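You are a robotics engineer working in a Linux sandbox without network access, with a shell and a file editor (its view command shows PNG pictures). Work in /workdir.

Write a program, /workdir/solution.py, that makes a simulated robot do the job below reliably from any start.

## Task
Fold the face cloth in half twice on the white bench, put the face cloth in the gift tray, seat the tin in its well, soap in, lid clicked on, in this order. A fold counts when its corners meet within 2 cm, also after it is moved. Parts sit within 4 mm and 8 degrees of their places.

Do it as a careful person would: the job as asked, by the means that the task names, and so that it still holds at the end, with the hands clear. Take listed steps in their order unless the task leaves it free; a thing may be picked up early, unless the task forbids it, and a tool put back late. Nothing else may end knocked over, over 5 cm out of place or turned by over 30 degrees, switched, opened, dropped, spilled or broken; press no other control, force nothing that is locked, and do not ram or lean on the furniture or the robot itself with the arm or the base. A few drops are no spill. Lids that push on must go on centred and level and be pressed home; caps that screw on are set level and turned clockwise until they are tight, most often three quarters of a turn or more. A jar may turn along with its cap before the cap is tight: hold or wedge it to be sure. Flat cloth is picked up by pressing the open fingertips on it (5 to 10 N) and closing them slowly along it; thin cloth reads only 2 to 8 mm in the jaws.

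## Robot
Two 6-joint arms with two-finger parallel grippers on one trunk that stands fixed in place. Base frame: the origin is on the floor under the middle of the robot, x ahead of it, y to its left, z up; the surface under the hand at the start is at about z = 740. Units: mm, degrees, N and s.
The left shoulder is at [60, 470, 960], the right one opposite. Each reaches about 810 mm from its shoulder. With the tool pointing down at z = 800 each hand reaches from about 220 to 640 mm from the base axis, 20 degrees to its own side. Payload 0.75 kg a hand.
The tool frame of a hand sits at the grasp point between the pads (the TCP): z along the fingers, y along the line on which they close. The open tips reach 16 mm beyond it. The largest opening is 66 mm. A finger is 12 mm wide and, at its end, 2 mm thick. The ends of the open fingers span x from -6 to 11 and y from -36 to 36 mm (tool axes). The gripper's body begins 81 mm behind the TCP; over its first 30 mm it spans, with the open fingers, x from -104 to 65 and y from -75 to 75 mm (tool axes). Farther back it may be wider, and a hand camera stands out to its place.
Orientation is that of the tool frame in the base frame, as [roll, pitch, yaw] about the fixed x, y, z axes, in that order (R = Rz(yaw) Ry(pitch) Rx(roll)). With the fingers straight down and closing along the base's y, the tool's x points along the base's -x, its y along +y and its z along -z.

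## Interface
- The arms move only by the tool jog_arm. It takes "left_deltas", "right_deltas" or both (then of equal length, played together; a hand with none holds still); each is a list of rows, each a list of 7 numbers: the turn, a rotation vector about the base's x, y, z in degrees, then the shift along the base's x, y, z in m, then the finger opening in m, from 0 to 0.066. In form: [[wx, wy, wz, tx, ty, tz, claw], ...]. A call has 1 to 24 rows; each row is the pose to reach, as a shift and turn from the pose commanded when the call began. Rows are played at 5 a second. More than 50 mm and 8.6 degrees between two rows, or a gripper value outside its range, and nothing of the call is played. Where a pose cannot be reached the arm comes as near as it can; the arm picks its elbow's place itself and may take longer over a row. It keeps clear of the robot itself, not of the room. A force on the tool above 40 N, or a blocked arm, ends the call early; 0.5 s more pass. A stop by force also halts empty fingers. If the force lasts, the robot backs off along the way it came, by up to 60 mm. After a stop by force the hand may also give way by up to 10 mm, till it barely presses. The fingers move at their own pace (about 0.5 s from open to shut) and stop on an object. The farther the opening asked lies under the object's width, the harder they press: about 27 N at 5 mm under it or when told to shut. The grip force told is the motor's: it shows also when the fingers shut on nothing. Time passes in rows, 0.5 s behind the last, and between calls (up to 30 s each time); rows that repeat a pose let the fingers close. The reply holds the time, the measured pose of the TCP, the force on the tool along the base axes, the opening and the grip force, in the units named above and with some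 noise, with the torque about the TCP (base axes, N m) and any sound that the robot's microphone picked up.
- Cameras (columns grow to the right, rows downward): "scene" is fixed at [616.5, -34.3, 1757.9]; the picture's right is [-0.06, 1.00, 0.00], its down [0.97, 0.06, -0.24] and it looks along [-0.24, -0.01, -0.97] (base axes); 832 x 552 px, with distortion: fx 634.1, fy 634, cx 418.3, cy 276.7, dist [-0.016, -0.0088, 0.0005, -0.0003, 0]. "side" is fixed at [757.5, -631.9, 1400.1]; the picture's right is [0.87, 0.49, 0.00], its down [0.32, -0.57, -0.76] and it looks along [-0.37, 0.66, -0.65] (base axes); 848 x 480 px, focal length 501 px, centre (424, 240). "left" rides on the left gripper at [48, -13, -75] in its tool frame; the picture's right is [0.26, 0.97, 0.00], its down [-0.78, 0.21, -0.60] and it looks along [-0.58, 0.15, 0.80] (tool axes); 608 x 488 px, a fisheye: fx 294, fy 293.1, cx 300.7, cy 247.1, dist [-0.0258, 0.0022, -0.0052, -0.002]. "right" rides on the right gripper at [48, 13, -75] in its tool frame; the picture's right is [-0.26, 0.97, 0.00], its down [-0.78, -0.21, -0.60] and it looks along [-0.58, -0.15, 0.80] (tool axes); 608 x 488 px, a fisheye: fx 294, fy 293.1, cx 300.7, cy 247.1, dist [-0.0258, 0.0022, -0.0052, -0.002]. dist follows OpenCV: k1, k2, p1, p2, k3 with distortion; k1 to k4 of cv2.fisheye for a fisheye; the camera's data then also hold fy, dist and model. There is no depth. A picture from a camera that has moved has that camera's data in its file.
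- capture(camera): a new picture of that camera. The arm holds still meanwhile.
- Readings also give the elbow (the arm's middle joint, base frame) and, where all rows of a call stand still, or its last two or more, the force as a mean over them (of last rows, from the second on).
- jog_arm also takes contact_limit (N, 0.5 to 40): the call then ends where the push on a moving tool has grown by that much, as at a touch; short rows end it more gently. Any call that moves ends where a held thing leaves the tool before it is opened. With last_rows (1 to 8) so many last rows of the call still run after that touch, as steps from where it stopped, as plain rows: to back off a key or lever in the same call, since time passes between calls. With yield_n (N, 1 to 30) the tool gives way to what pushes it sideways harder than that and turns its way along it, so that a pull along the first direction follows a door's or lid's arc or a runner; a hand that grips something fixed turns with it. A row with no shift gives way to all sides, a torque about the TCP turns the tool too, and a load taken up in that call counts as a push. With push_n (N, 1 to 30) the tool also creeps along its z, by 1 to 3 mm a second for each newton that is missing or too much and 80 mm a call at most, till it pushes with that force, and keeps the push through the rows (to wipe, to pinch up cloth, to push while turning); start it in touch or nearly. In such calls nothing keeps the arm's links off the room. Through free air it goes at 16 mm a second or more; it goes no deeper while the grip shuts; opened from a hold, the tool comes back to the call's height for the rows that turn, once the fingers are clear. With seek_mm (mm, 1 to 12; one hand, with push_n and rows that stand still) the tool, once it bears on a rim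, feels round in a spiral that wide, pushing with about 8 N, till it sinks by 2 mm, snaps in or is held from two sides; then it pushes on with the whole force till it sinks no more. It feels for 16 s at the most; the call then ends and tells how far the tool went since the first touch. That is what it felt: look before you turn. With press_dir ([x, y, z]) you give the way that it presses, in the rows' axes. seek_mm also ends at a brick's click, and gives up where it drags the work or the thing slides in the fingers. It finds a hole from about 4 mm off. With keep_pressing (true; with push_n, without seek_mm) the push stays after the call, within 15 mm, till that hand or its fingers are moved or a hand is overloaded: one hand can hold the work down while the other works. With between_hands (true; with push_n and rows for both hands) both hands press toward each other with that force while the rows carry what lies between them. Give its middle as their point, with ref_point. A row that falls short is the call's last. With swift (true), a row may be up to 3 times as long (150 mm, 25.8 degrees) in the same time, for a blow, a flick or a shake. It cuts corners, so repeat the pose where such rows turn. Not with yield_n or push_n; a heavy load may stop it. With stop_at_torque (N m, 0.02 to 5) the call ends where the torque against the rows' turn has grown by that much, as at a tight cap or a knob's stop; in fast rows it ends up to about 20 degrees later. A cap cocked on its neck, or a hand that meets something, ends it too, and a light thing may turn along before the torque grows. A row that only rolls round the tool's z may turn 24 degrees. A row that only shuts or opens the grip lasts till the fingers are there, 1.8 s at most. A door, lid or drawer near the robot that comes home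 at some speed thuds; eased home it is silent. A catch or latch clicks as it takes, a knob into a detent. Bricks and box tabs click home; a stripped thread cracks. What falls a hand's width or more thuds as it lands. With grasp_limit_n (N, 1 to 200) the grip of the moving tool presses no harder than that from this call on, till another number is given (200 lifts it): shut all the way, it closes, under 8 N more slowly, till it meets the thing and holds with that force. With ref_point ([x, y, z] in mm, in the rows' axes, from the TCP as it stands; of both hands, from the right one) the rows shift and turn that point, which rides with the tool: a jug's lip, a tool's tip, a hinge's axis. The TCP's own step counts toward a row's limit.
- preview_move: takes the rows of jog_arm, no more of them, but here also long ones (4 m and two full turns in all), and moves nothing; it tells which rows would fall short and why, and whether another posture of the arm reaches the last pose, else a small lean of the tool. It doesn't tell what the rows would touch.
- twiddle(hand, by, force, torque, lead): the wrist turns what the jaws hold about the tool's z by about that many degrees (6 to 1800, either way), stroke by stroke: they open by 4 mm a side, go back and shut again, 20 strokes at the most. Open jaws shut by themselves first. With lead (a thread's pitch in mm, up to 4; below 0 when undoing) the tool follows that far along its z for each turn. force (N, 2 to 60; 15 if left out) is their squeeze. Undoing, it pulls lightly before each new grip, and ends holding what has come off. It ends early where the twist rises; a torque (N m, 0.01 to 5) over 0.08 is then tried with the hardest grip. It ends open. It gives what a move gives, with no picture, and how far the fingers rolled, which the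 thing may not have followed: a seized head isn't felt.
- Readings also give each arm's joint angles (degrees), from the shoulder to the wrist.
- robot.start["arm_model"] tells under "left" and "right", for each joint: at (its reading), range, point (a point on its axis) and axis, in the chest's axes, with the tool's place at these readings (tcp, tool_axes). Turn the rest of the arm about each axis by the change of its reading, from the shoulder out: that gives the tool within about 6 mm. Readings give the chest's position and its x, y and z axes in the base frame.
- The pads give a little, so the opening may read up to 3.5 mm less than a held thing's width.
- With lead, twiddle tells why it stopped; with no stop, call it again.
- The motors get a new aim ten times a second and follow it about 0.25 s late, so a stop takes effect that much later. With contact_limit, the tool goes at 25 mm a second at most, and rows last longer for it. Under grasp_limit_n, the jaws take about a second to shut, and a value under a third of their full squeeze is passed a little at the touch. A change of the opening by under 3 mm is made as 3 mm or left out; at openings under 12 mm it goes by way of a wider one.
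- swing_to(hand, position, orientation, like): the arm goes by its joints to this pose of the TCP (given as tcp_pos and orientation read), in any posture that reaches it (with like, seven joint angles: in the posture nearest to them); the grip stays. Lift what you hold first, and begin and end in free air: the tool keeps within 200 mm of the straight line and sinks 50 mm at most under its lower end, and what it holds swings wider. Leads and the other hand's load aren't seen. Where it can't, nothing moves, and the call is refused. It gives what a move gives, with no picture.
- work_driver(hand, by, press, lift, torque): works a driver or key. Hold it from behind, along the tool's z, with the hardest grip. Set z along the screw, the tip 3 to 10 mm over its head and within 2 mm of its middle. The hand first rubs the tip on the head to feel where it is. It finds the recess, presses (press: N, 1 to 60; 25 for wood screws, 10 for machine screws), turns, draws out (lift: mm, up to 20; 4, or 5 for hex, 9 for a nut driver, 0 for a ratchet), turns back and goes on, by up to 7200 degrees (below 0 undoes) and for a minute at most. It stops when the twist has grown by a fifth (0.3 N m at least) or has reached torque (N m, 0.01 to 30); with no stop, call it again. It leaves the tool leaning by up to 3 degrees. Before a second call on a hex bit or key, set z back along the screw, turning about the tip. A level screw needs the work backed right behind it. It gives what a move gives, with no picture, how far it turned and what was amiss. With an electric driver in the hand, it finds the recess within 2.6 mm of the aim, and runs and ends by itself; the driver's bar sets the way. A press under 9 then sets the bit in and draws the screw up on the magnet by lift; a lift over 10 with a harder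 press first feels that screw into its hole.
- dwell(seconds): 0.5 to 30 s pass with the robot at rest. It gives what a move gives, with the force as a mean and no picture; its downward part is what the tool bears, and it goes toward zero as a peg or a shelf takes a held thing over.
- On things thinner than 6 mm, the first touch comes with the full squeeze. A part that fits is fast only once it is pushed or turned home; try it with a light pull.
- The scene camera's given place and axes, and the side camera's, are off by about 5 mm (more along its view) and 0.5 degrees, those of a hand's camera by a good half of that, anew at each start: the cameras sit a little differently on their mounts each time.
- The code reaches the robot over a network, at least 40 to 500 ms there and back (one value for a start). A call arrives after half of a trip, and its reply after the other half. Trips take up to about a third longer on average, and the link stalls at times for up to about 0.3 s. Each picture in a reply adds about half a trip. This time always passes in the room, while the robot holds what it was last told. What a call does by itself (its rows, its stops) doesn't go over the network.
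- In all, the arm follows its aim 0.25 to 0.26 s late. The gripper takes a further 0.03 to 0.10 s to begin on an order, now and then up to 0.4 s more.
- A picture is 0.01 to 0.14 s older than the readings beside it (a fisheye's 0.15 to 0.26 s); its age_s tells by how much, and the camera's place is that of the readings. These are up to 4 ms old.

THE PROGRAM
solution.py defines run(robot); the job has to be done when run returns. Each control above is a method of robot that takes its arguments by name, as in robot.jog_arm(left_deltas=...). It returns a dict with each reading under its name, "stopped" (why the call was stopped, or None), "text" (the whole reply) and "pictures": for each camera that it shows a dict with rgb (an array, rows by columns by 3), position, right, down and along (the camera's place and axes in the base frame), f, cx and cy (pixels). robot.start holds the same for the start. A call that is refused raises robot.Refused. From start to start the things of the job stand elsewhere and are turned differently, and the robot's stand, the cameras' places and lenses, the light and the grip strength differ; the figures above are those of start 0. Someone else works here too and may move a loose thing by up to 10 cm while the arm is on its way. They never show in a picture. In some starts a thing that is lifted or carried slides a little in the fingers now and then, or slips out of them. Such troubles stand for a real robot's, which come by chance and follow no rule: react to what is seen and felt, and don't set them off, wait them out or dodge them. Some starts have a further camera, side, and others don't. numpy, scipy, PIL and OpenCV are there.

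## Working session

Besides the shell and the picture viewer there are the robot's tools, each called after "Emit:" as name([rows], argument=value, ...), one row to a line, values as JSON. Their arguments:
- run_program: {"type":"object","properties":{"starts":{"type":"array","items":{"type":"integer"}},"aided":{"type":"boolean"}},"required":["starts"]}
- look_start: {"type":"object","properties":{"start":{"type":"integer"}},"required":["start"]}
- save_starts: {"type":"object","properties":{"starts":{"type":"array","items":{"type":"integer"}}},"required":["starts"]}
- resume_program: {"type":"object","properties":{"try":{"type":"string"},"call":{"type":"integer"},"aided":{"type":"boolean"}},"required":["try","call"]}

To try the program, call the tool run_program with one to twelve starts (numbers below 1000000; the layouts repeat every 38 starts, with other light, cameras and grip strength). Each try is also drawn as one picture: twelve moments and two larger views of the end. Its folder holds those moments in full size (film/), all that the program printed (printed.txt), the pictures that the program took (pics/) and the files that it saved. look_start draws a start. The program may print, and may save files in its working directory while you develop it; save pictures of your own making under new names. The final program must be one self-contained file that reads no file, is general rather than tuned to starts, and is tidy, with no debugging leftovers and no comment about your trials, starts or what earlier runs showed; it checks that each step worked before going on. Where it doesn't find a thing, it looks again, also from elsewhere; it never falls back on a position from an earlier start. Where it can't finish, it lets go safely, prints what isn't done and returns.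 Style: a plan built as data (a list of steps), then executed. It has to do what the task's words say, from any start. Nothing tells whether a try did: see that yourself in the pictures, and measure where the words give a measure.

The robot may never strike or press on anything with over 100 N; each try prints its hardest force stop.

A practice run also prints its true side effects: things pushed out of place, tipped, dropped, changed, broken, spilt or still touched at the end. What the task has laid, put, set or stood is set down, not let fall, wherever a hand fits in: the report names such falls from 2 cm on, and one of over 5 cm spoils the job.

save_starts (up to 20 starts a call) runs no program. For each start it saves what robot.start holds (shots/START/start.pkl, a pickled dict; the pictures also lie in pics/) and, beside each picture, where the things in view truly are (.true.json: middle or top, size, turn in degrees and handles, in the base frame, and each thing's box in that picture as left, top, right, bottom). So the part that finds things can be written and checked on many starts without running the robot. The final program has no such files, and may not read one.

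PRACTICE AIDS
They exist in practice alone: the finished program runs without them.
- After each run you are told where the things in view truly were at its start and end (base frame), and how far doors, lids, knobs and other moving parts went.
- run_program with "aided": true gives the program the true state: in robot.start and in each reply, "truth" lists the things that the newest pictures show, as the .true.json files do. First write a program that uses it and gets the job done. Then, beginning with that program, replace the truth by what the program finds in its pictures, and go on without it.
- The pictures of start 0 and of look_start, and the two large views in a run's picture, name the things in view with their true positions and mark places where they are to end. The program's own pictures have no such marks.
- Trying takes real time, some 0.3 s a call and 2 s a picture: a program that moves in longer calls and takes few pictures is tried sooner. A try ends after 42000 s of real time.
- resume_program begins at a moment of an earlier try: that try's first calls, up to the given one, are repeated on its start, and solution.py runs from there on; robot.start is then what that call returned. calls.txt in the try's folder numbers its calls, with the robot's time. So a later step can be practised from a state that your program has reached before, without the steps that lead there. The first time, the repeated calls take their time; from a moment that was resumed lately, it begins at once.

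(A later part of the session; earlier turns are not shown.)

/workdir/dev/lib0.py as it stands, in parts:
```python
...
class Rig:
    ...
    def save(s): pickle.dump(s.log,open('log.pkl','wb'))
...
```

```bash
cd /workdir && cat src/h_pack.py src/c_parts.py
```

```text
# ---------------------------------------------------------------- packing the tin

CARRY_HEIGHT = 46.0   # of a part's foot above the bench


def righting(pose):
    """The least turn that stands the pose's z axis upright."""
    return turn(unit(np.cross(pose[:3, 2], UP) + 1e-12) * tilt_of(pose))


def lean_of(pose):
    return 180 - tilt_of(pose)


def facing(pose):
    return azimuth_of(pose[:3, 1]) - 90


def hull_of(part, pose):
    ring = circle(part.radius + 1.5, 1.0, count=12).points
    return place(pose, np.vstack([ring, ring - UP * (part.height + 2)]))


def well_point(job, height):
    return level(place(job.tray, (WELL_X, 0, 0)), BENCH + height)


def well_azimuth(job):
    """The way the left hand faces at the well."""
    square = azimuth_of(job.tray[:3, 0]) + 90
    return square + np.clip(wrapped(job.rig.left.toward(well_point(job, 0)) - square), -45, 45)


def grasp_pose(arm, part, pose, azimuth, lean):
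    """The hand tilts with the part. Where it cannot, it only rolls with it."""
    tilt, ahead = -turn_vector(righting(pose)), heading(azimuth)
    tilted, rolled = (frame(pose[:3, 3], turn(each)) @ tool_pose(-UP * part.depth, azimuth, lean, point=FINGERTIPS)
                      for each in (tilt, ahead * (tilt @ ahead)))
    return tilted if arm.reaches(tilted) and lean_of(tilted) < max(lean + 5, 42) else rolled


def holding(held, top, azimuth):
    """The tool pose that has the held part upright with its top at this point."""
    rotation = righting(held)
    rotation = turn(UP * (azimuth - facing(rotation))) @ rotation
    return frame(top - rotation @ held[:3, 3], rotation)


def best_azimuth(job, part, pose, lean, obstacles):
    """The way to face a part that suits the arm's joints and leaves the fingers room."""
    arm = job.rig.left

    def merit(swing):
        grasp = grasp_pose(arm, part, pose, arm.toward(pose[:3, 3]) + swing, lean)
        fingers = place(grasp, [(5, side * 37, z) for side in (-1, 1) for z in (16, 0)])
        room = np.linalg.norm(obstacles[:, None, :2] - fingers[:, :2], axis=2).min()
        return min(arm.margin([moved(grasp, UP * 90), grasp]), 18) + 2 * min(room, 14) - abs(swing) / 15

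    return arm.toward(pose[:3, 3]) + max(range(-100, 101, 20), key=merit)


def lean_for(job, spot):
    """The least lean with which the left hand reaches the well and, if a moderate lean will do, the spot."""
    arm = job.rig.left
    at_well = arm.least_lean(lambda lean: [tool_pose(well_point(job, height), well_azimuth(job), lean, point=FINGERTIPS)
                                           for height in (15, 90)], 15)
    at_spot = (lean for lean in range(at_well, 34) if arm.reaches(tool_pose(spot + UP * 85, arm.toward(spot), lean, point=FINGERTIPS)))
    return 3 + next(at_spot, at_well)


def likely_spots(job, part, scene):
    """Where the part may be: where it was let go, where the scene camera sees its like, and what a look along the bench shows."""
    if part.name in job.let_go_at:
        yield level(job.let_go_at.pop(part.name), BENCH + part.height + 3)
    for spot in spots(scene, part, Chart(BENCH + part.height + 3, 2.0), 5, 40):
        yield spot
    for y in np.arange(-140, 281, 140) + job.tray[1, 3]:
        target = np.array([job.near_edge + 90, y, BENCH + part.height + 3])
        job.rig.follow({"left": [job.aim("left", target, 190)]}, step=44, opening=OPEN, hold=2)
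        yield from spots(job.rig.look("left"), part, Chart.around(target, 170, 1.5), 2, 40)


def spot_part(job, part):
    """Finds a part from afar and makes sure of it from above. Returns its pose and the hand's azimuth and lean for it."""
    rig, arm = job.rig, job.rig.left
    job.park()
    scene = rig.look("scene")
    update_tray(job, scene)
    others = [spot for each in (SOAP, LID) if each is not part
              for spot in spots(scene, each, Chart(BENCH + each.height + 3, 2.0), 1)]
    walls = place(job.tray, np.vstack([edge.points for edge in tray_edges(UP)[5:]]))
    obstacles = np.vstack([walls] + [circle(LID.radius, 0).points + spot for spot in others])

    def plausible(point):
        return point[0] > job.near_edge and (part is not TIN or all(np.linalg.norm((point - other)[:2]) > 25 for other in others))

    for spot in filter(plausible, likely_spots(job, part, scene)):
        note("spot", spot)
        lean = lean_for(job, spot)
        above = moved(grasp_pose(arm, part, frame(spot), best_azimuth(job, part, frame(spot), lean, obstacles), lean), UP * 85)
        if arm.margin([above]) < -20:
            continue
        rig.follow({"left": [above]}, step=44, opening=OPEN, hold=2)
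        fit = find_part(rig.look("left"), part, spot, 60, (0, 10, 20, 30) if over_tray(job, spot, 30) else (0,))
        probe(job, "spot", (part.name, fit))
        if fit and plausible(fit.pose[:3, 3]):
            return fit.pose, best_azimuth(job, part, fit.pose, lean, obstacles), lean
    raise Trouble("the %s was not found" % part.name)


def fetch(job, part):
    """Picks a part up with the lean that the hand needs at the well. Returns its pose in the tool frame."""
    rig, arm = job.rig, job.rig.left
    pose, azimuth, lean = spot_part(job, part)
    grasp = grasp_pose(arm, part, pose, azimuth, lean)
    if arm.margin([moved(grasp, UP * 65), grasp]) < -20:
        raise Trouble("the %s is out of reach" % part.name)
    rig.follow({"left": [moved(grasp, UP * 65)]})
    for _ in range(3):
        rig.settle("left", moved(grasp, pose[:3, 2] * (part.depth + 9)), within=1.5, tries=3)
        fit = fit_part(rig.look("left"), part, pose, 0.7)
        probe(job, "hover", (part.name, fit))
        if fit.support < part.support:
            raise Trouble("the %s has moved" % part.name)
        pose, before = fit.pose, pose
        grasp = grasp_pose(arm, part, pose, azimuth, lean)
        if np.linalg.norm(pose[:3, 3] - before[:3, 3]) < 2.5:
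            break
    rig.follow({"left": [grasp]}, step=6, hold=1)
    rig.grip(["left"], 0, grasp_limit_n=part.squeeze)
    probe(job, "gripped", (part.name, Fit(pose, 1, 1)))
    if not holds(arm, part):
        raise Trouble("the %s was missed" % part.name)
    held = inverse(arm.pose) @ pose
    job.way_down = {"left": [moved(grasp, UP * CARRY_HEIGHT), grasp]}
    if abs(lean_of(inverse(pose) @ grasp) - lean) > 4:
        lay_aside(job, part, held)
        raise Trouble("the %s lay askew and has been set down" % part.name)
    return held


def lay_aside(job, part, held):
    """Sets a part down just as it is held, on the free bench, where it comes to stand upright."""
    rig, arm = job.rig, job.rig.left
    spot, top = job.free_spot, place(arm.pose, held[:3, 3])
    above_bench = hull_of(part, arm.pose @ held)[:, 2].min() - BENCH
    down = nudged(arm.pose, np.r_[level(spot - top, -above_bench), UP * (arm.toward(spot) - facing(arm.pose))], top)
    lifted = moved(arm.pose, UP * max(22, CARRY_HEIGHT - above_bench))
    rig.follow({"left": [lifted, moved(down, UP * CARRY_HEIGHT), down]}, step=14, hold=2)
    job.way_down, job.let_go_at[part.name] = {}, spot


def holds(arm, part):
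    return abs(arm.width + 1 - 2 * part.radius) < 5


def in_hand(job, view, part, held):
    """Where the part now sits in the fingers. The view is masked where the part covers it."""
    arm = job.rig.left
    for doubt in (0.6, 1.8):
        fit = fit_part(view, part, arm.pose @ held, doubt)
        probe(job, "held", (part.name, fit))
        if fit.support > 0.6 and holds(arm, part):
            view.hide(hull_of(part, fit.pose))
            return inverse(arm.pose) @ fit.pose
    raise Trouble("the %s has slipped" % part.name)


def sight_mouth(job, view, part):
    """The middle of the mouth that the part goes to, from a close view, or None if the tray is not where it was."""
    tray = fit_tray([view], job.tray, [4, 4, 1.5, 0.5, 0.5, 1.5], well_point(job, BLOCK_HEIGHT))
    mouth = fit_shape([view], part.mouth_edges, tray.pose @ frame((WELL_X, 0, part.mouth)), [0.7, 0.7, 0.3, 0.01, 0.01, 0.01], (5, 3, 2))
    probe(job, "well", (tray, mouth))
    if tray.support < 0.6 or mouth.support < 0.5:
        return None
    job.tray = upright(tray.pose)
    return mouth.pose[:3, 3]


def above_well(job, part, held):
    pose = holding(held, well_point(job, max(part.mouth + 24, CARRY_HEIGHT) + part.height), well_azimuth(job))
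    if not job.rig.left.reaches(pose, -6):
        raise Trouble("the well is out of reach with this hold")
    return pose


def beside_well(job, part, held):
    point = place(job.tray, (WELL_X - 20, -TRAY_HALF[1] - 40, 0))
    return holding(held, level(point, BENCH + CARRY_HEIGHT + part.height), well_azimuth(job))


def foot_of(job, part, held):
    return job.rig.left.pose @ held @ frame(-UP * part.height)


def bring_to_well(job, part, held):
    """Lifts the part and carries it round the cloth."""
    rig, arm = job.rig, job.rig.left
    top = place(arm.pose, held[:3, 3])
    lifted = holding(held, level(top, max(BENCH + CARRY_HEIGHT + part.height, top[2] + 22)), facing(arm.pose))
    rig.follow({"left": [lifted]}, step=14, hold=1)
    detour = [] if over_tray(job, top) else [beside_well(job, part, held)]
    rig.follow({"left": detour + [above_well(job, part, held)]}, step=26, hold=2)


def centre(job, part, held):
    """Centres the part just above the mouth. Returns the hold and the mouth's middle, or None for it if the tray has moved."""
    rig = job.rig
    view = rig.look("left")
    held = in_hand(job, view, part, held)
    mouth = sight_mouth(job, view, part)
    for tolerance in () if mouth is None else (0.75, 0.9, 1.3, 2.2):
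        rig.settle("left", holding(held, mouth + UP * (part.height + 5), well_azimuth(job)), within=tolerance)
        view = rig.look("left")
        held = in_hand(job, view, part, held)
        tray = fit_shape([view], tray_edges, job.tray, [2, 2, 1.5, 0.5, 0.5, 0.5], (8, 5, 3, 2), mouth)
        foot = foot_of(job, part, held)
        note("miss", foot[:3, 3] - mouth, tilt_of(foot), "tray", tray.support, place(tray.pose, (WELL_X, 0, part.mouth)) - mouth)
        if tray.support < 0.55 or np.linalg.norm(place(tray.pose, (WELL_X, 0, part.mouth)) - mouth) > 3.5:
            break
        if np.hypot(*(foot[:2, 3] - mouth[:2])) < tolerance and tilt_of(foot) < 2.5:
            return held, mouth
    return held, None


def lower(job, part, held, mouth, depth):
    """Takes the part's foot this deep past the mouth, and returns how deep it got."""
    job.rig.sink("left", foot_of(job, part, held)[2, 3] - mouth[2] + depth)
    note("short", foot_of(job, part, held)[2, 3] - mouth[2] + depth)
    return mouth[2] - foot_of(job, part, held)[2, 3]


def feel_in(job, part, held, mouth):
    """Feels for the way in where the part has landed on the rim, and returns how deep it got."""
    arm = job.rig.left
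    direction = unit(-UP - 0.13 * heading(arm.toward(mouth)))
    job.rig.grip(["left"], 0, 6, push_n=5, press_dir=direction.tolist(), seek_mm=3.5)
    note("sought", mouth[2] - foot_of(job, part, held)[2, 3])
    return mouth[2] - foot_of(job, part, held)[2, 3]


def put_in(job, part, enter):
    """Fetches a part and lets it go once enter(held, mouth) has got it in."""
    rig, arm, held = job.rig, job.rig.left, fetch(job, part)
    try:
        bring_to_well(job, part, held)
        for _ in range(6):
            held, mouth = centre(job, part, held)
            if mouth is not None and enter(held, mouth):
                break
            rig.follow({"left": [moved(arm.pose, UP * 22)]}, step=5, hold=1)
            if mouth is None:
                rig.follow({"left": [beside_well(job, part, held)]}, step=26, hold=1)
                update_tray(job, rig.look("scene"))
            rig.follow({"left": [above_well(job, part, held)]}, step=26, hold=2)
        else:
            raise Trouble("the %s does not go in" % part.name)
    finally:
        job.let_go_at[part.name] = place(arm.pose, held[:3, 3])
    release(job, part)


def release(job, part):
    """Opens the fingers and lifts them clear. Where they are caught inside the tin's rim, they first rise out of it."""
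    rig, arm, opening = job.rig, job.rig.left, 2 * part.radius + 7
    job.way_down = {}
    for _ in range(4):
        rig.grip(["left"], opening, 3)
        probe(job, "opened", (part.name, None))
        if arm.width > opening - 3:
            break
        rig.grip(["left"], 2 * part.radius - 5)
        rig.follow({"left": [moved(arm.pose, UP * 9)]}, step=3, hold=2)
    rig.follow({"left": [moved(arm.pose, UP * 22)]}, step=7)


def view_well(job):
    """A close view of the well, and the pose that the top of the seated tin has in it."""
    rig = job.rig
    for _ in range(3):
        rig.follow({"left": [reaching(rig.left, well_point(job, 80), well_azimuth(job), 20)]}, opening=OPEN, hold=2)
        view = rig.look("left")
        tray = fit_tray([view], job.tray, [4, 4, 1.5, 0.5, 0.5, 1.5], well_point(job, BLOCK_HEIGHT))
        if tray.support > 0.55:
            return view, tray.pose @ frame((WELL_X, 0, TIN_TOP))
        job.park()
        update_tray(job, rig.look("scene"))
    raise Trouble("the well was not found")


def rim_in_place(view, seat):
    rim = fit_shape([view], rim_edges, seat, [1, 1, 2, 2, 2, 0.01], (6, 4, 3, 2))
    note("rim", rim.support, rim.pose[:3, 3] - seat[:3, 3], tilt_of(rim.pose))
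    return rim.support > 0.6 and np.linalg.norm(rim.pose[:3, 3] - seat[:3, 3]) < 3.5 and tilt_of(rim.pose) < 5


def lid_on_tin(job):
    """The lid's pose, and how much higher it is than when clicked on. None where it has not gone over the tin's rim."""
    view, seat = view_well(job)
    home = place(seat, UP * LID_RISE)
    fit = find_part(view, LID, home, 20, (0, 7))
    probe(job, "seated", ("lid", fit))
    if fit is None:
        return None
    job.let_go_at[LID.name] = fit.pose[:3, 3]
    off = place(fit.pose, -UP * LID.height) - (home - UP * LID.height)
    note("lid", off, tilt_of(fit.pose))
    return (fit.pose, off[2]) if np.hypot(*off[:2]) < 4.2 and off[2] < 6 else None


def seat_tin(job):
    def enter(held, mouth):
        return lower(job, TIN, held, mouth, BLOCK_HEIGHT - TRAY_FLOOR + 1) > 6.5 or feel_in(job, TIN, held, mouth) > 6.5
    put_in(job, TIN, enter)


def tin_is_seated(job):
    return rim_in_place(*view_well(job))


def add_soap(job):
    """Sinks the soap into the tin until the fingertips are just above the rim."""
    def enter(held, mouth):
        return lower(job, SOAP, held, mouth, job.rig.left.tips[2] - foot_of(job, SOAP, held)[2, 3] - 4.5) > 3
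    put_in(job, SOAP, enter)


def soap_is_in(job):
    view, seat = view_well(job)
    found = spots(view, SOAP, Chart.around(seat[:3, 3], 60, 1.0), 1)
    return rim_in_place(view, seat) and any(np.linalg.norm(spot - seat[:3, 3]) < 8 for spot in found)


def set_lid(job):
    def enter(held, mouth):
        return lower(job, LID, held, mouth, 5.5) > 2.8 or feel_in(job, LID, held, mouth) > 4.5
    job.rig.sounds = ""
    put_in(job, LID, enter)


def lid_is_set(job):
    return lid_on_tin(job) is not None


def click_lid(job):
    """Presses on the middle of the lid, harder and harder until it snaps. A lid that lies askew is only nudged level."""
    rig, arm = job.rig, job.rig.left
    found = lid_on_tin(job)
    if found is None:
        raise Undone("the lid is not on the tin")
    lid = found[0]
    uphill = level(lid[2, :3], 0)
    touch = reaching(arm, place(lid, 45 * uphill) + UP * 5, well_azimuth(job), 12)
    rig.grip(["left"], 0, grasp_limit_n=200)
    rig.settle("left", touch, within=1.5)
    rig.follow({"left": [moved(touch, -UP * 6)]}, step=2)
    for force in (19, 26, 32) if tilt_of(lid) < 5 else (8,):
        rig.press("left", force, [0] * 12)
        note("press", force, rig.sounds)
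        if "snap" in rig.sounds:
            break
    rig.press("left", 1, [0] * 8)
    rig.follow({"left": [moved(arm.pose, UP * 25)]}, step=7)


def lid_has_clicked(job):
    found = lid_on_tin(job)
    return found is not None and "snap" in job.rig.sounds and tilt_of(found[0]) < 5 and found[1] < 2.5


# ---------------------------------------------------------------- the round parts

def drum_outline(eye, radius, height, rounding, channel, sign):
    """The silhouette of an upright drum with rounded edges whose top centre is the origin."""
    ring = circle(radius - rounding, 0, channel, sign)
    out, sight = unit(ring.points), unit(eye - ring.points + UP * height / 2)
    facing = (out * sight).sum(1, keepdims=True)
    normals = unit(out * np.abs(sight[:, 2:]) - UP * facing)
    points = ring.points - UP * np.where(facing > 0, height - rounding, rounding) + rounding * normals
    edges = [ring._replace(points=points)]
    if np.hypot(*eye[:2]) > 1.5 * radius:
        for side in (-1, 1):
            foot = radius * heading(azimuth_of(eye) + side * np.degrees(np.arccos(radius / np.hypot(*eye[:2]))))
            edges.append(line(*[foot - UP * rounding, foot - UP * (height - rounding)][::-side], 5, channel, sign))
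    return edges


def tin_edges(eye):
    """The rim shows against the tin's inside and, where that glares, still against the near wall. Blur makes it look wider."""
    outer = circle(TIN.radius + 0.2, 0, "shade", -1, count=96)
    near = outer.points @ eye > 0
    rim = [circle(TIN_BORE, 0, "shade", 1, count=72), outer._replace(points=outer.points[near], tangents=outer.tangents[near])]
    return rim + drum_outline(eye, TIN.radius + 0.2, TIN.height, 0.3, "tone", 0)


def rim_edges(_eye):
    """The tin in its well mirrors the wood, so only its rim shows."""
    return [circle(TIN_BORE, 0, "shade", 1, count=90), circle(TIN.radius, 0, "brown", 1, count=90)]


def well_edges(_eye):
    return [circle(WELL_RADIUS, 0, count=90)]


def soap_edges(eye):
    return drum_outline(eye, SOAP.radius, SOAP.height, 5.4, "gold", -1)


def lid_edges(eye):
    ring = [circle(LID_RING[0], 0, "gold", 1), circle(LID_RING[1], 0, "gold", -1)]
    return ring + drum_outline(eye, LID.radius, LID.height, 0.5, "tone", 0)


def band(cell, inner, outer):
    """A kernel that averages over a ring, and the outward direction in each of its cells."""
    x, y = np.meshgrid(*[np.arange(-int(40 / cell), int(40 / cell) + 1) * cell] * 2)
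    ring = ((np.hypot(x, y) >= inner) & (np.hypot(x, y) <= outer)).astype(np.float32)
    return ring / ring.sum(), np.arctan2(y, x).astype(np.float32)


def ring_mean(image, cell, inner, outer):
    return cv2.filter2D(image.astype(np.float32), -1, band(cell, inner, outer)[0])


def soap_evidence(view, chart):
    gold = np.clip((view.at(view.yellow * view.clear, chart.points) - 0.19) / 0.07, 0, 1)
    return ring_mean(gold, chart.cell, 0, 18) - ring_mean(gold, chart.cell, 28, 36)


def lid_evidence(view, chart):
    yellow = view.at(view.yellow * view.clear, chart.points)
    ridge = cv2.morphologyEx(yellow, cv2.MORPH_TOPHAT, np.ones((int(10 / chart.cell) | 1,) * 2))
    gold = np.clip(ridge / 0.05 - 0.2, 0, 1)
    not_metal = ring_mean(yellow > 0.22, chart.cell, 0, 13) + ring_mean(view.at(view.light, chart.points) < 0.4, chart.cell, 0, 22)
    return 1.3 * (ring_mean(gold, chart.cell, 18, 22) - ring_mean(gold, chart.cell, 0, 14) - not_metal
                  - 0.5 * ring_mean(gold, chart.cell, 25, 27))


def tin_evidence(view, chart):
    shade, clear = view.at(view.shade, chart.points), cv2.erode(view.at(view.clear, chart.points), np.ones((5, 5)))
    slope_y, slope_x = np.gradient(cv2.GaussianBlur(shade, (0, 0), 0.8), chart.cell)
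    size = (slope_x ** 2 + slope_y ** 2 + 0.006 ** 2) / np.maximum(clear, 1e-6)
    kernel, outward = band(chart.cell, TIN.radius - 3, TIN.radius + 1)
    round_edge = (cv2.filter2D(((slope_x ** 2 - slope_y ** 2) / size).astype(np.float32), -1, kernel * np.cos(2 * outward))
                  + cv2.filter2D((2 * slope_x * slope_y / size).astype(np.float32), -1, kernel * np.sin(2 * outward)))
    not_metal = (view.at(view.yellow, chart.points) > 0.08) | (view.at(view.teal, chart.points) > 0.2) | (shade < 0.55)
    return 1.3 * round_edge - 2 * ring_mean(not_metal, chart.cell, 0, 22)


# A part's frame lies at the middle of its top. The fingertips take it at depth below that. In pictures, its tilts are
# allowed for one after the other, and a fit needs this much support. It goes into or onto a mouth this high above the
# bench with these edges.
Part = namedtuple("Part", "name radius height depth squeeze tilts support evidence edges mouth mouth_edges")
TIN = Part("tin", 26.0, 28.0, 12.0, 14.0, (7.0,), 0.43, tin_evidence, tin_edges, BLOCK_HEIGHT, well_edges)
SOAP = Part("soap", 22.0, 24.0, 13.5, 20.0, (0.01, 8.0), 0.5, soap_evidence, soap_edges, TIN_TOP, rim_edges)
LID = Part("lid", 28.0, 13.0, 9.5, 18.0, (7.0,), 0.5, lid_evidence, lid_edges, TIN_TOP, rim_edges)


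def spots(view, part, chart, most=3, apart=12):
    """The likeliest places of a part's top, best first."""
    evidence, found = part.evidence(view, chart), []
    while len(found) < most:
        _, peak, _, cell = cv2.minMaxLoc(evidence)
        if peak < 0.25:
            break
        found.append(chart.world(cell))
        cv2.circle(evidence, cell, int(apart / chart.cell), 0, -1)
    return found


def fit_part(view, part, guess, doubt=1.0):
    best = None
    for tilt in part.tilts:
        step, spread = np.zeros(6), doubt * np.array([3, 3, 2.5, tilt, tilt, 0.01])
        for _ in range(2):
            step = scan_shape(view, part.edges, guess, spread, step)
        fit = fit_shape([view], part.edges, guess, spread, (3, 2, 2), start=step)
        if best is None or fit.support > best.support + 0.12:
            best = fit
        if best.support > 0.75:
            break
    return best


def find_part(view, part, near, radius, rises=(0,)):
    """The best fit of a part that stands about upright within radius of a point, or so much higher. Else None."""
    fits = [fit_part(view, part, frame(spot))
            for rise in rises for spot in spots(view, part, Chart.around(near + UP * rise, radius + 40, 1.0))]
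    fit = max((each for each in fits if each.seen > 0.6), key=lambda each: each.support, default=None)
    return fit if fit and fit.support > part.support else None


def tilt_of(pose):
    return float(np.degrees(np.arccos(np.clip(pose[2, 2], -1, 1))))
```

```bash
cd /workdir && ls runs/063_start248 runs/063_start248/film runs/063_start248/pics | head -120; cat runs/063_start248/calls.txt | cut -c1-160; cat dev/t125.py; cat dev/t126.py
```

```text
runs/063_start248:
calls.txt
film
film.png
pics
printed.txt
solution.py

runs/063_start248/film:
00_0s.png
01_16s.png
02_28s.png
03_43s.png
04_65s.png
05_74s.png
06_91s.png
07_102s.png
08_127s.png
09_151s.png
10_161s.png
11_176s.png

runs/063_start248/pics:
000_left.json
000_left.png
000_right.json
000_right.png
000_scene.json
000_scene.png
000_side.json
000_side.png
002_scene.json
002_scene.png
004_left.json
004_left.png
007_left.json
007_left.png
009_left.json
009_left.png
012_scene.json
012_scene.png
013_scene.json
013_scene.png
015_right.json
015_right.png
018_right.json
018_right.png
020_right.json
020_right.png
023_scene.json
023_scene.png
029_scene.json
029_scene.png
042_scene.json
042_scene.png
046_left.json
046_left.png
047_right.json
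047_right.png
052_scene.json
052_scene.png
053_scene.json
053_scene.png
058_scene.json
058_scene.png
066_left.json
066_left.png
068_left.json
068_left.png
073_scene.json
073_scene.png
074_scene.json
074_scene.png
079_scene.json
079_scene.png
089_scene.json
089_scene.png
098_scene.json
098_scene.png
101_scene.json
101_scene.png
104_scene.json
104_scene.png
107_scene.json
107_scene.png
110_scene.json
110_scene.png
113_scene.json
113_scene.png
116_scene.json
116_scene.png
1 3.2 s jog_arm
2 3.4 s capture
3 6.2 s jog_arm
4 6.4 s capture
5 8.6 s jog_arm
6 8.8 s capture
7 11.8 s jog_arm
8 12.2 s capture
9 15.2 s jog_arm
10 15.7 s capture
11 16.0 s capture
12 19.0 s jog_arm
13 19.2 s capture
14 21.4 s jog_arm
15 21.6 s capture
16 24.6 s jog_arm
17 24.8 s capture
18 27.8 s jog_arm
19 28.1 s capture
20 32.2 s jog_arm
21 33.7 s jog_arm
22 34.8 s jog_arm
23 35.9 s jog_arm
24 36.1 s capture
25 37.9 s jog_arm
26 39.2 s jog_arm
27 43.3 s jog_arm
28 44.8 s jog_arm
29 46.1 s jog_arm
30 47.4 s jog_arm
31 54.7 s jog_arm
32 56.3 s jog_arm
33 60.0 s jog_arm
34 60.2 s capture
35 64.3 s jog_arm
36 65.4 s jog_arm
37 65.6 s capture
38 65.9 s capture
39 67.3 s jog_arm
40 69.3 s jog_arm
41 73.5 s jog_arm
42 73.7 s capture
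43 74.2 s capture
44 77.4 s jog_arm
45 78.7 s jog_arm
46 79.7 s jog_arm
47 80.0 s capture
48 81.9 s jog_arm
49 83.2 s jog_arm
50 86.0 s jog_arm
51 87.3 s jog_arm
52 91.4 s jog_arm
53 91.6 s capture
54 93.5 s jog_arm
55 93.6 s capture
56 95.8 s jog_arm
57 97.8 s jog_arm
58 101.1 s jog_arm
59 101.3 s capture
60 101.8 s capture
61 105.7 s jog_arm
62 108.2 s jog_arm
63 110.9 s jog_arm
64 111.1 s capture
65 114.2 s jog_arm
66 115.5 s jog_arm
67 119.2 s jog_arm
68 121.1 s jog_arm
69 122.8 s jog_arm
70 126.7 s jog_arm
71 131.8 s jog_arm
72 131.9 s capture
73 137.0 s jog_arm
74 138.9 s jog_arm
75 140.8 s jog_arm
76 145.1 s jog_arm
77 147.9 s jog_arm
78 150.8 s jog_arm
79 151.0 s capture
80 152.6 s jog_arm
81 154.1 s jog_arm
82 154.3 s capture
83 155.9 s jog_arm
84 157.2 s jog_arm
85 157.4 s capture
86 159.1 s jog_arm
87 160.3 s jog_arm
88 160.5 s capture
89 162.2 s jog_arm
90 163.5 s jog_arm
91 163.7 s capture
92 165.4 s jog_arm
93 166.7 s jog_arm
94 166.9 s capture
95 168.5 s jog_arm
96 169.8 s jog_arm
97 170.0 s capture
98 171.7 s jog_arm
99 172.9 s jog_arm
100 174.2 s jog_arm
101 175.6 s jog_arm
import sys; sys.path.insert(0,'/workdir/dev')
import numpy as np, io, contextlib, t117
np.set_printoptions(precision=1,suppress=True,linewidth=200)
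R=dict(t117.R); t117.show=lambda r:R.update(r)
import r062
def rel(R):
    A=[]
    for s,(c,t,a,*_) in R.items():
        c=np.array(c,float); a=np.radians(a+90-10); Q=np.array([[np.cos(a),-np.sin(a)],[np.sin(a),np.cos(a)]]); cc=(c-c[3])[:,:2]@Q; A.append(np.c_[cc[:,1],-cc[:,0]])
    return np.array(A)
A=rel(R)
spread=lambda A:np.linalg.norm(A[:,:,None]-A[:,None],axis=3).max((1,2))
if __name__=='__main__':
    for s,a,m in zip(R,A,spread(A)): print(s,a[:3].ravel().round().astype(int),round(m))
    print('mean',A[:,:3].mean(0).ravel(),'\nsd',A[:,:3].std(0).ravel())
import sys; sys.path.insert(0,'/workdir/dev')
from t125 import *
import subprocess,re
B=[]
for l in subprocess.run(['python3','dev/t118.py','057'],capture_output=True,text=True).stdout.split('\n'):
    if 'tray [' in l and l.startswith('057'): B.append(np.r_[np.array(re.findall(r'-?\d+',l.split('tray [')[1].split(']')[0]),float).reshape(3,3)[:,:2],[[0,0]]])
X=np.concatenate([A,B])[:,:3].reshape(-1,6); mu=X.mean(0); C=np.cov(X.T); print(len(X),mu,np.sqrt(np.diag(C))); np.set_printoptions(precision=2); print(np.corrcoef(X.T))
rng=np.random.default_rng(0); N=60000; Z=rng.multivariate_normal(np.zeros(6),C,N)*np.sqrt(8/rng.chisquare(10,N))[:,None]
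def P(m): S=np.c_[Z+m,np.zeros((N,2))].reshape(-1,4,2); return (spread(S)>20).mean()
E=np.array([[0,1,0,-0.7,0,0.3],[0,0,0,1,0,1],[0,0,1,0,1,0],[1,0,0,0,0,0],[0,0,1,0,0,0]],float)
print('now',P(mu)); d=np.zeros(5)
for it in range(3):
    for k in range(5):
        c=[(P(mu+(d+np.eye(5)[k]*s)@E),s) for s in(-3,-2,-1,0,1,2,3)]; d[k]+=min(c)[1]
    print(d,P(mu+d@E),mu+d@E)
for d in([0,0,-2,0,2],[3,0,-2,0,2],[2,0,-2,0,2],[3,1,-3,0,3]): print(d,P(mu+np.array(d)@E))
```

View /workdir/runs/063_start248/film.png

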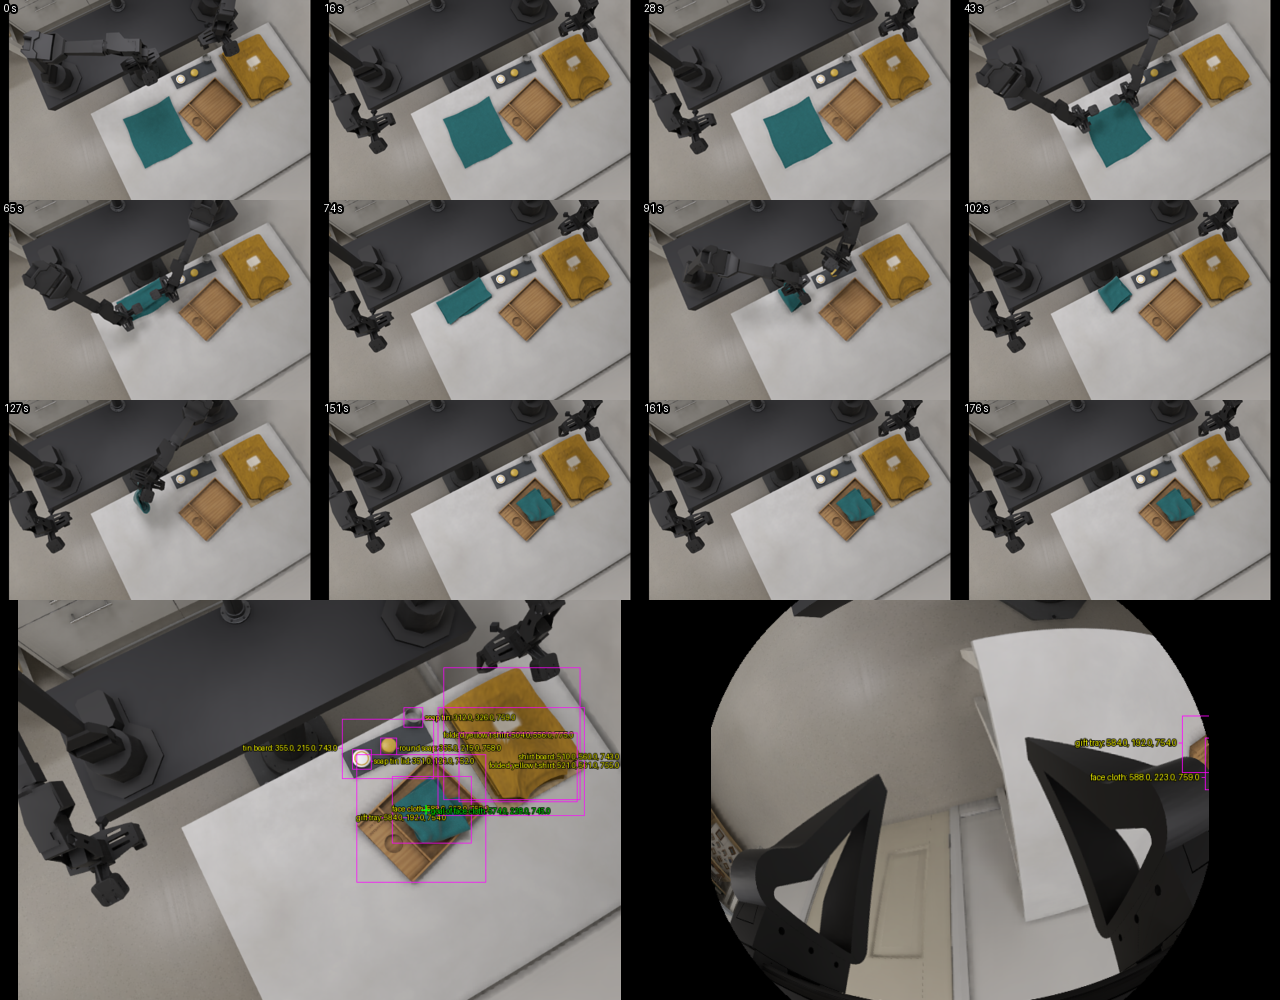

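View /workdir/runs/063_start250/film.png

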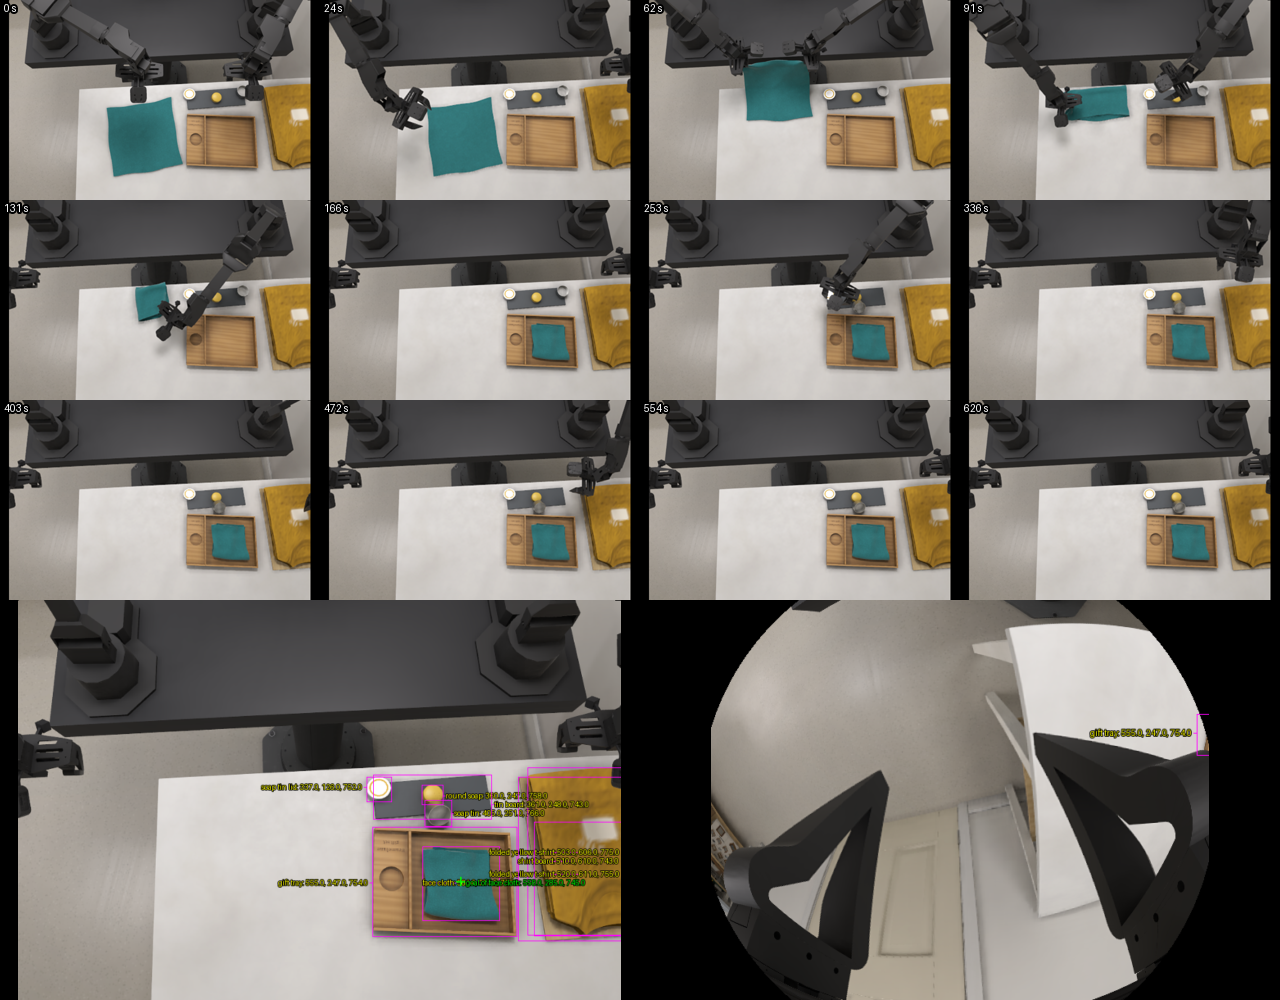

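```bash
cd /workdir && cat dev/pm.py | head -40; ls runs/063_start250/pics | grep png | tr '\n' ' '; python3 - <<'E'
from PIL import Image
import glob
r='runs/063_start248/pics/'
ims=[]
for n in ('053_scene','073_scene','074_scene','079_scene','089_scene','098_scene'):
    im=Image.open(r+n+'.png').convert('RGB').crop((290,150,690,450)).resize((640,480),Image.LANCZOS); ims.append(im)
W=Image.new('RGB',(1920,960))
for i,im in enumerate(ims): W.paste(im,(i%3*640,i//3*480))
W.save('dev/img/a.png')
E
```

```text
# pm.py cols width run:tag[:cam] ...   montage of the pictures taken at probes
from ld import *
import cv2
ims=[]
for a in sys.argv[3:]:
    run,tag,*cam=a.split(':'); R=Replay(run); pr=R.d['extra']['probe']
    for t in tag.split(','):
      for p in [p for p in pr if p[0]==t.rstrip('+')][:None if t[-1]=='+' else 1]:
        n=p[1]; got=[]
        while n>0 and R.log[n-1][0]=='capture': got.insert(0,n); n-=1
        for n in got:
            c=R.log[n-1][1]['camera']
            if cam and c not in cam[0].split(','): continue
            im=R.rgb(n,c)
            if c in('scene','side'):
                G={}; load(G,'ab'); pic=R.reply(n)['pictures'][c]; v=G['View'](pic,G['stated_pose'](pic)); q=v.project(p[2].mean(0)).astype(int); r=110 if c=='side' else 130
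                im=np.pad(im,((r,r),(r,r),(0,0)))[q[1]+r//5:q[1]+2*r-r//5,q[0]:q[0]+2*r]; im=cv2.resize(im,(608,488),interpolation=cv2.INTER_CUBIC)
            else: im=cv2.resize(im[20:380,80:528],(608,488))
            im=np.clip(255*(im/255.)**.8,0,255).astype(np.uint8)
            cv2.putText(im,'%s %s %s'%(run.split('start')[1],t,c),(5,22),0,.8,(255,0,0),2); ims.append(im)
grid(ims,int(sys.argv[1]),int(sys.argv[2]))
000_left.png 000_right.png 000_scene.png 000_side.png 002_scene.png 004_left.png 007_left.png 009_left.png 012_scene.png 013_scene.png 015_right.png 018_right.png 020_right.png 023_scene.png 027_scene.png 039_scene.png 043_left.png 044_right.png 049_scene.png 050_scene.png 053_scene.png 061_left.png 063_left.png 069_scene.png 070_scene.png 075_scene.png 085_scene.png 094_scene.png 095_scene.png 097_left.png 101_left.png 113_left.png 115_scene.png 117_left.png 120_left.png 132_left.png 134_scene.png 136_left.png 138_left.png 140_left.png 143_left.png 145_left.png 147_left.png 149_left.png 151_left.png 154_left.png 156_left.png 158_left.png 160_left.png 162_left.png 165_left.png 170_left.png 173_scene.png 175_left.png 177_left.png 179_left.png 182_left.png 184_left.png 186_left.png 188_left.png 190_left.png 193_left.png 195_left.png 197_left.png 199_left.png 205_left.png 207_scene.png 209_left.png 211_left.png 213_left.png 215_left.png 218_left.png 220_left.png 222_left.png 224_left.png 226_left.png 228_left.png 230_left.png 233_left.png 235_left.png 240_left.png 242_scene.png 244_left.png 246_left.png 248_left.png 250_left.png 252_left.png 255_left.png 257_left.png 259_left.png 261_left.png 263_left.png 265_left.png 268_left.png 273_left.png 275_scene.png 277_left.png 279_left.png 281_left.png 283_left.png 285_left.png 287_left.png 290_left.png 292_left.png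 294_left.png 296_left.png 298_left.png 300_left.png 302_left.png 308_left.png 310_scene.png 312_left.png 314_left.png 316_left.png 318_left.png 320_left.png 322_left.png 324_left.png 327_left.png 329_left.png 331_left.png 333_left.png 335_left.png 337_left.png 342_left.png 
```

View /workdir/dev/img/a.png

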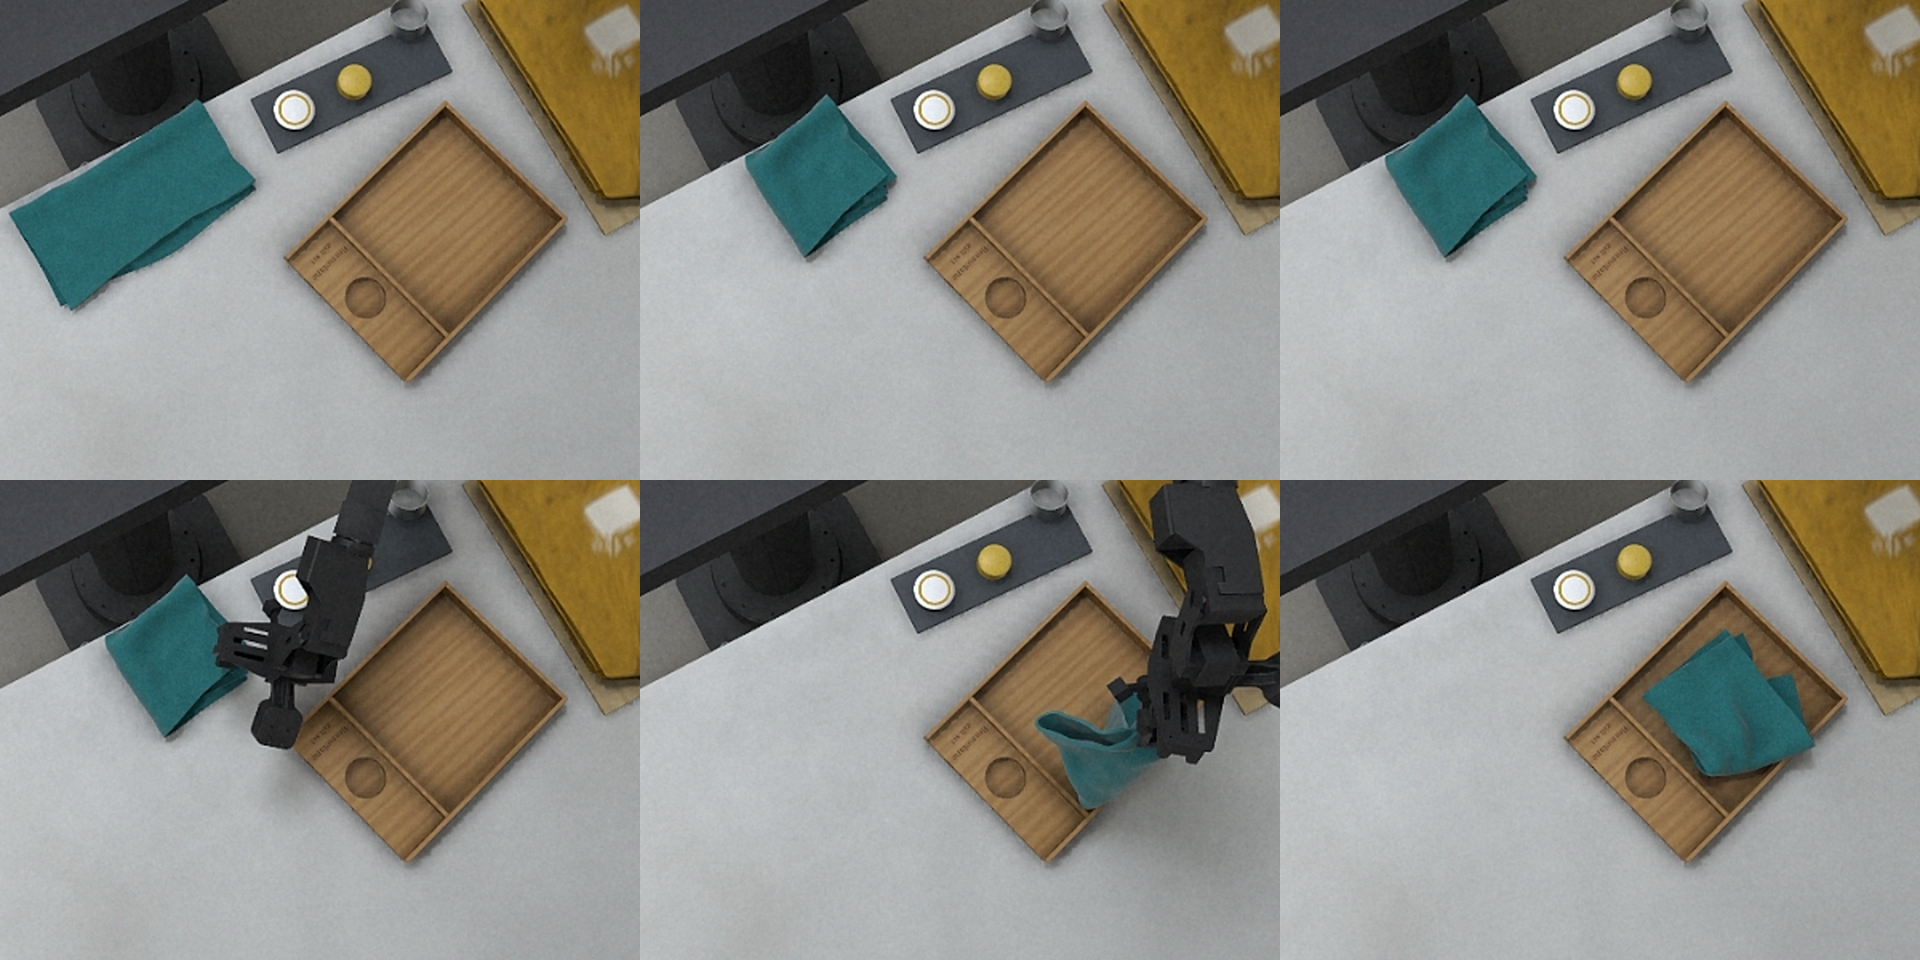

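```bash
cd /workdir && python3 - <<'E'
from PIL import Image
import numpy as np
r='runs/063_start248/pics/'
def g(im): return Image.fromarray((255*(np.array(im)/255.)**.6).astype(np.uint8))
ims=[g(Image.open(r+'053_scene.png').convert('RGB').crop((285,190,475,360)).resize((640,573),Image.LANCZOS)),
g(Image.open(r+'074_scene.png').convert('RGB').crop((285,190,475,360)).resize((640,573),Image.LANCZOS)),
g(Image.open(r+'058_scene.png').convert('RGB').crop((285,190,475,360)).resize((640,573),Image.LANCZOS)),
g(Image.open(r+'066_left.png').convert('RGB').resize((640,514))),g(Image.open(r+'068_left.png').convert('RGB').resize((640,514))),g(Image.open(r+'046_left.png').convert('RGB').resize((640,514)))]
W=Image.new('RGB',(1920,1100))
for i,im in enumerate(ims): W.paste(im,(i%3*640,i//3*573))
W.save('dev/img/a.png')
r='runs/063_start250/pics/'
ims=[Image.open(r+n+'.png').convert('RGB') for n in ('095_scene','115_scene','134_scene')]
ims=[im.crop((470,190,680,360)).resize((608,488),Image.LANCZOS) for im in ims]+[Image.open(r+n+'.png').convert('RGB') for n in ('101_left','113_left','120_left','132_left','136_left','138_left')]
W=Image.new('RGB',(608*3,488*3))
for i,im in enumerate(ims): W.paste(im,(i%3*608,i//3*488))
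W.resize((1520,1220)).save('dev/img/b.png')
E
sed -n 76,125p runs/063_start250/calls.txt | tr '\n' ';'
```

```text
76 166.1 s capture;77 171.1 s jog_arm;78 171.4 s capture;79 173.0 s jog_arm;80 175.7 s jog_arm;81 176.1 s capture;82 178.0 s jog_arm;83 180.1 s jog_arm;84 181.8 s jog_arm;85 185.1 s jog_arm;86 186.4 s jog_arm;87 188.0 s jog_arm;88 191.5 s jog_arm;89 193.1 s jog_arm;90 197.0 s jog_arm;91 197.4 s capture;92 201.1 s jog_arm;93 201.5 s capture;94 206.0 s jog_arm;95 206.3 s capture;96 207.9 s jog_arm;97 210.6 s jog_arm;98 211.1 s capture;99 213.2 s jog_arm;100 215.2 s jog_arm;101 216.9 s jog_arm;102 220.1 s jog_arm;103 221.3 s jog_arm;104 223.1 s jog_arm;105 226.4 s jog_arm;106 228.0 s jog_arm;107 231.9 s jog_arm;108 232.2 s capture;109 236.0 s jog_arm;110 236.4 s capture;111 239.5 s jog_arm;112 239.9 s capture;113 243.5 s jog_arm;114 243.9 s capture;115 248.2 s jog_arm;116 248.6 s capture;117 253.5 s jog_arm;118 253.8 s capture;119 256.3 s jog_arm;120 256.6 s capture;121 259.6 s jog_arm;122 259.9 s capture;123 262.2 s jog_arm;124 262.5 s capture;125 265.5 s jog_arm;
```

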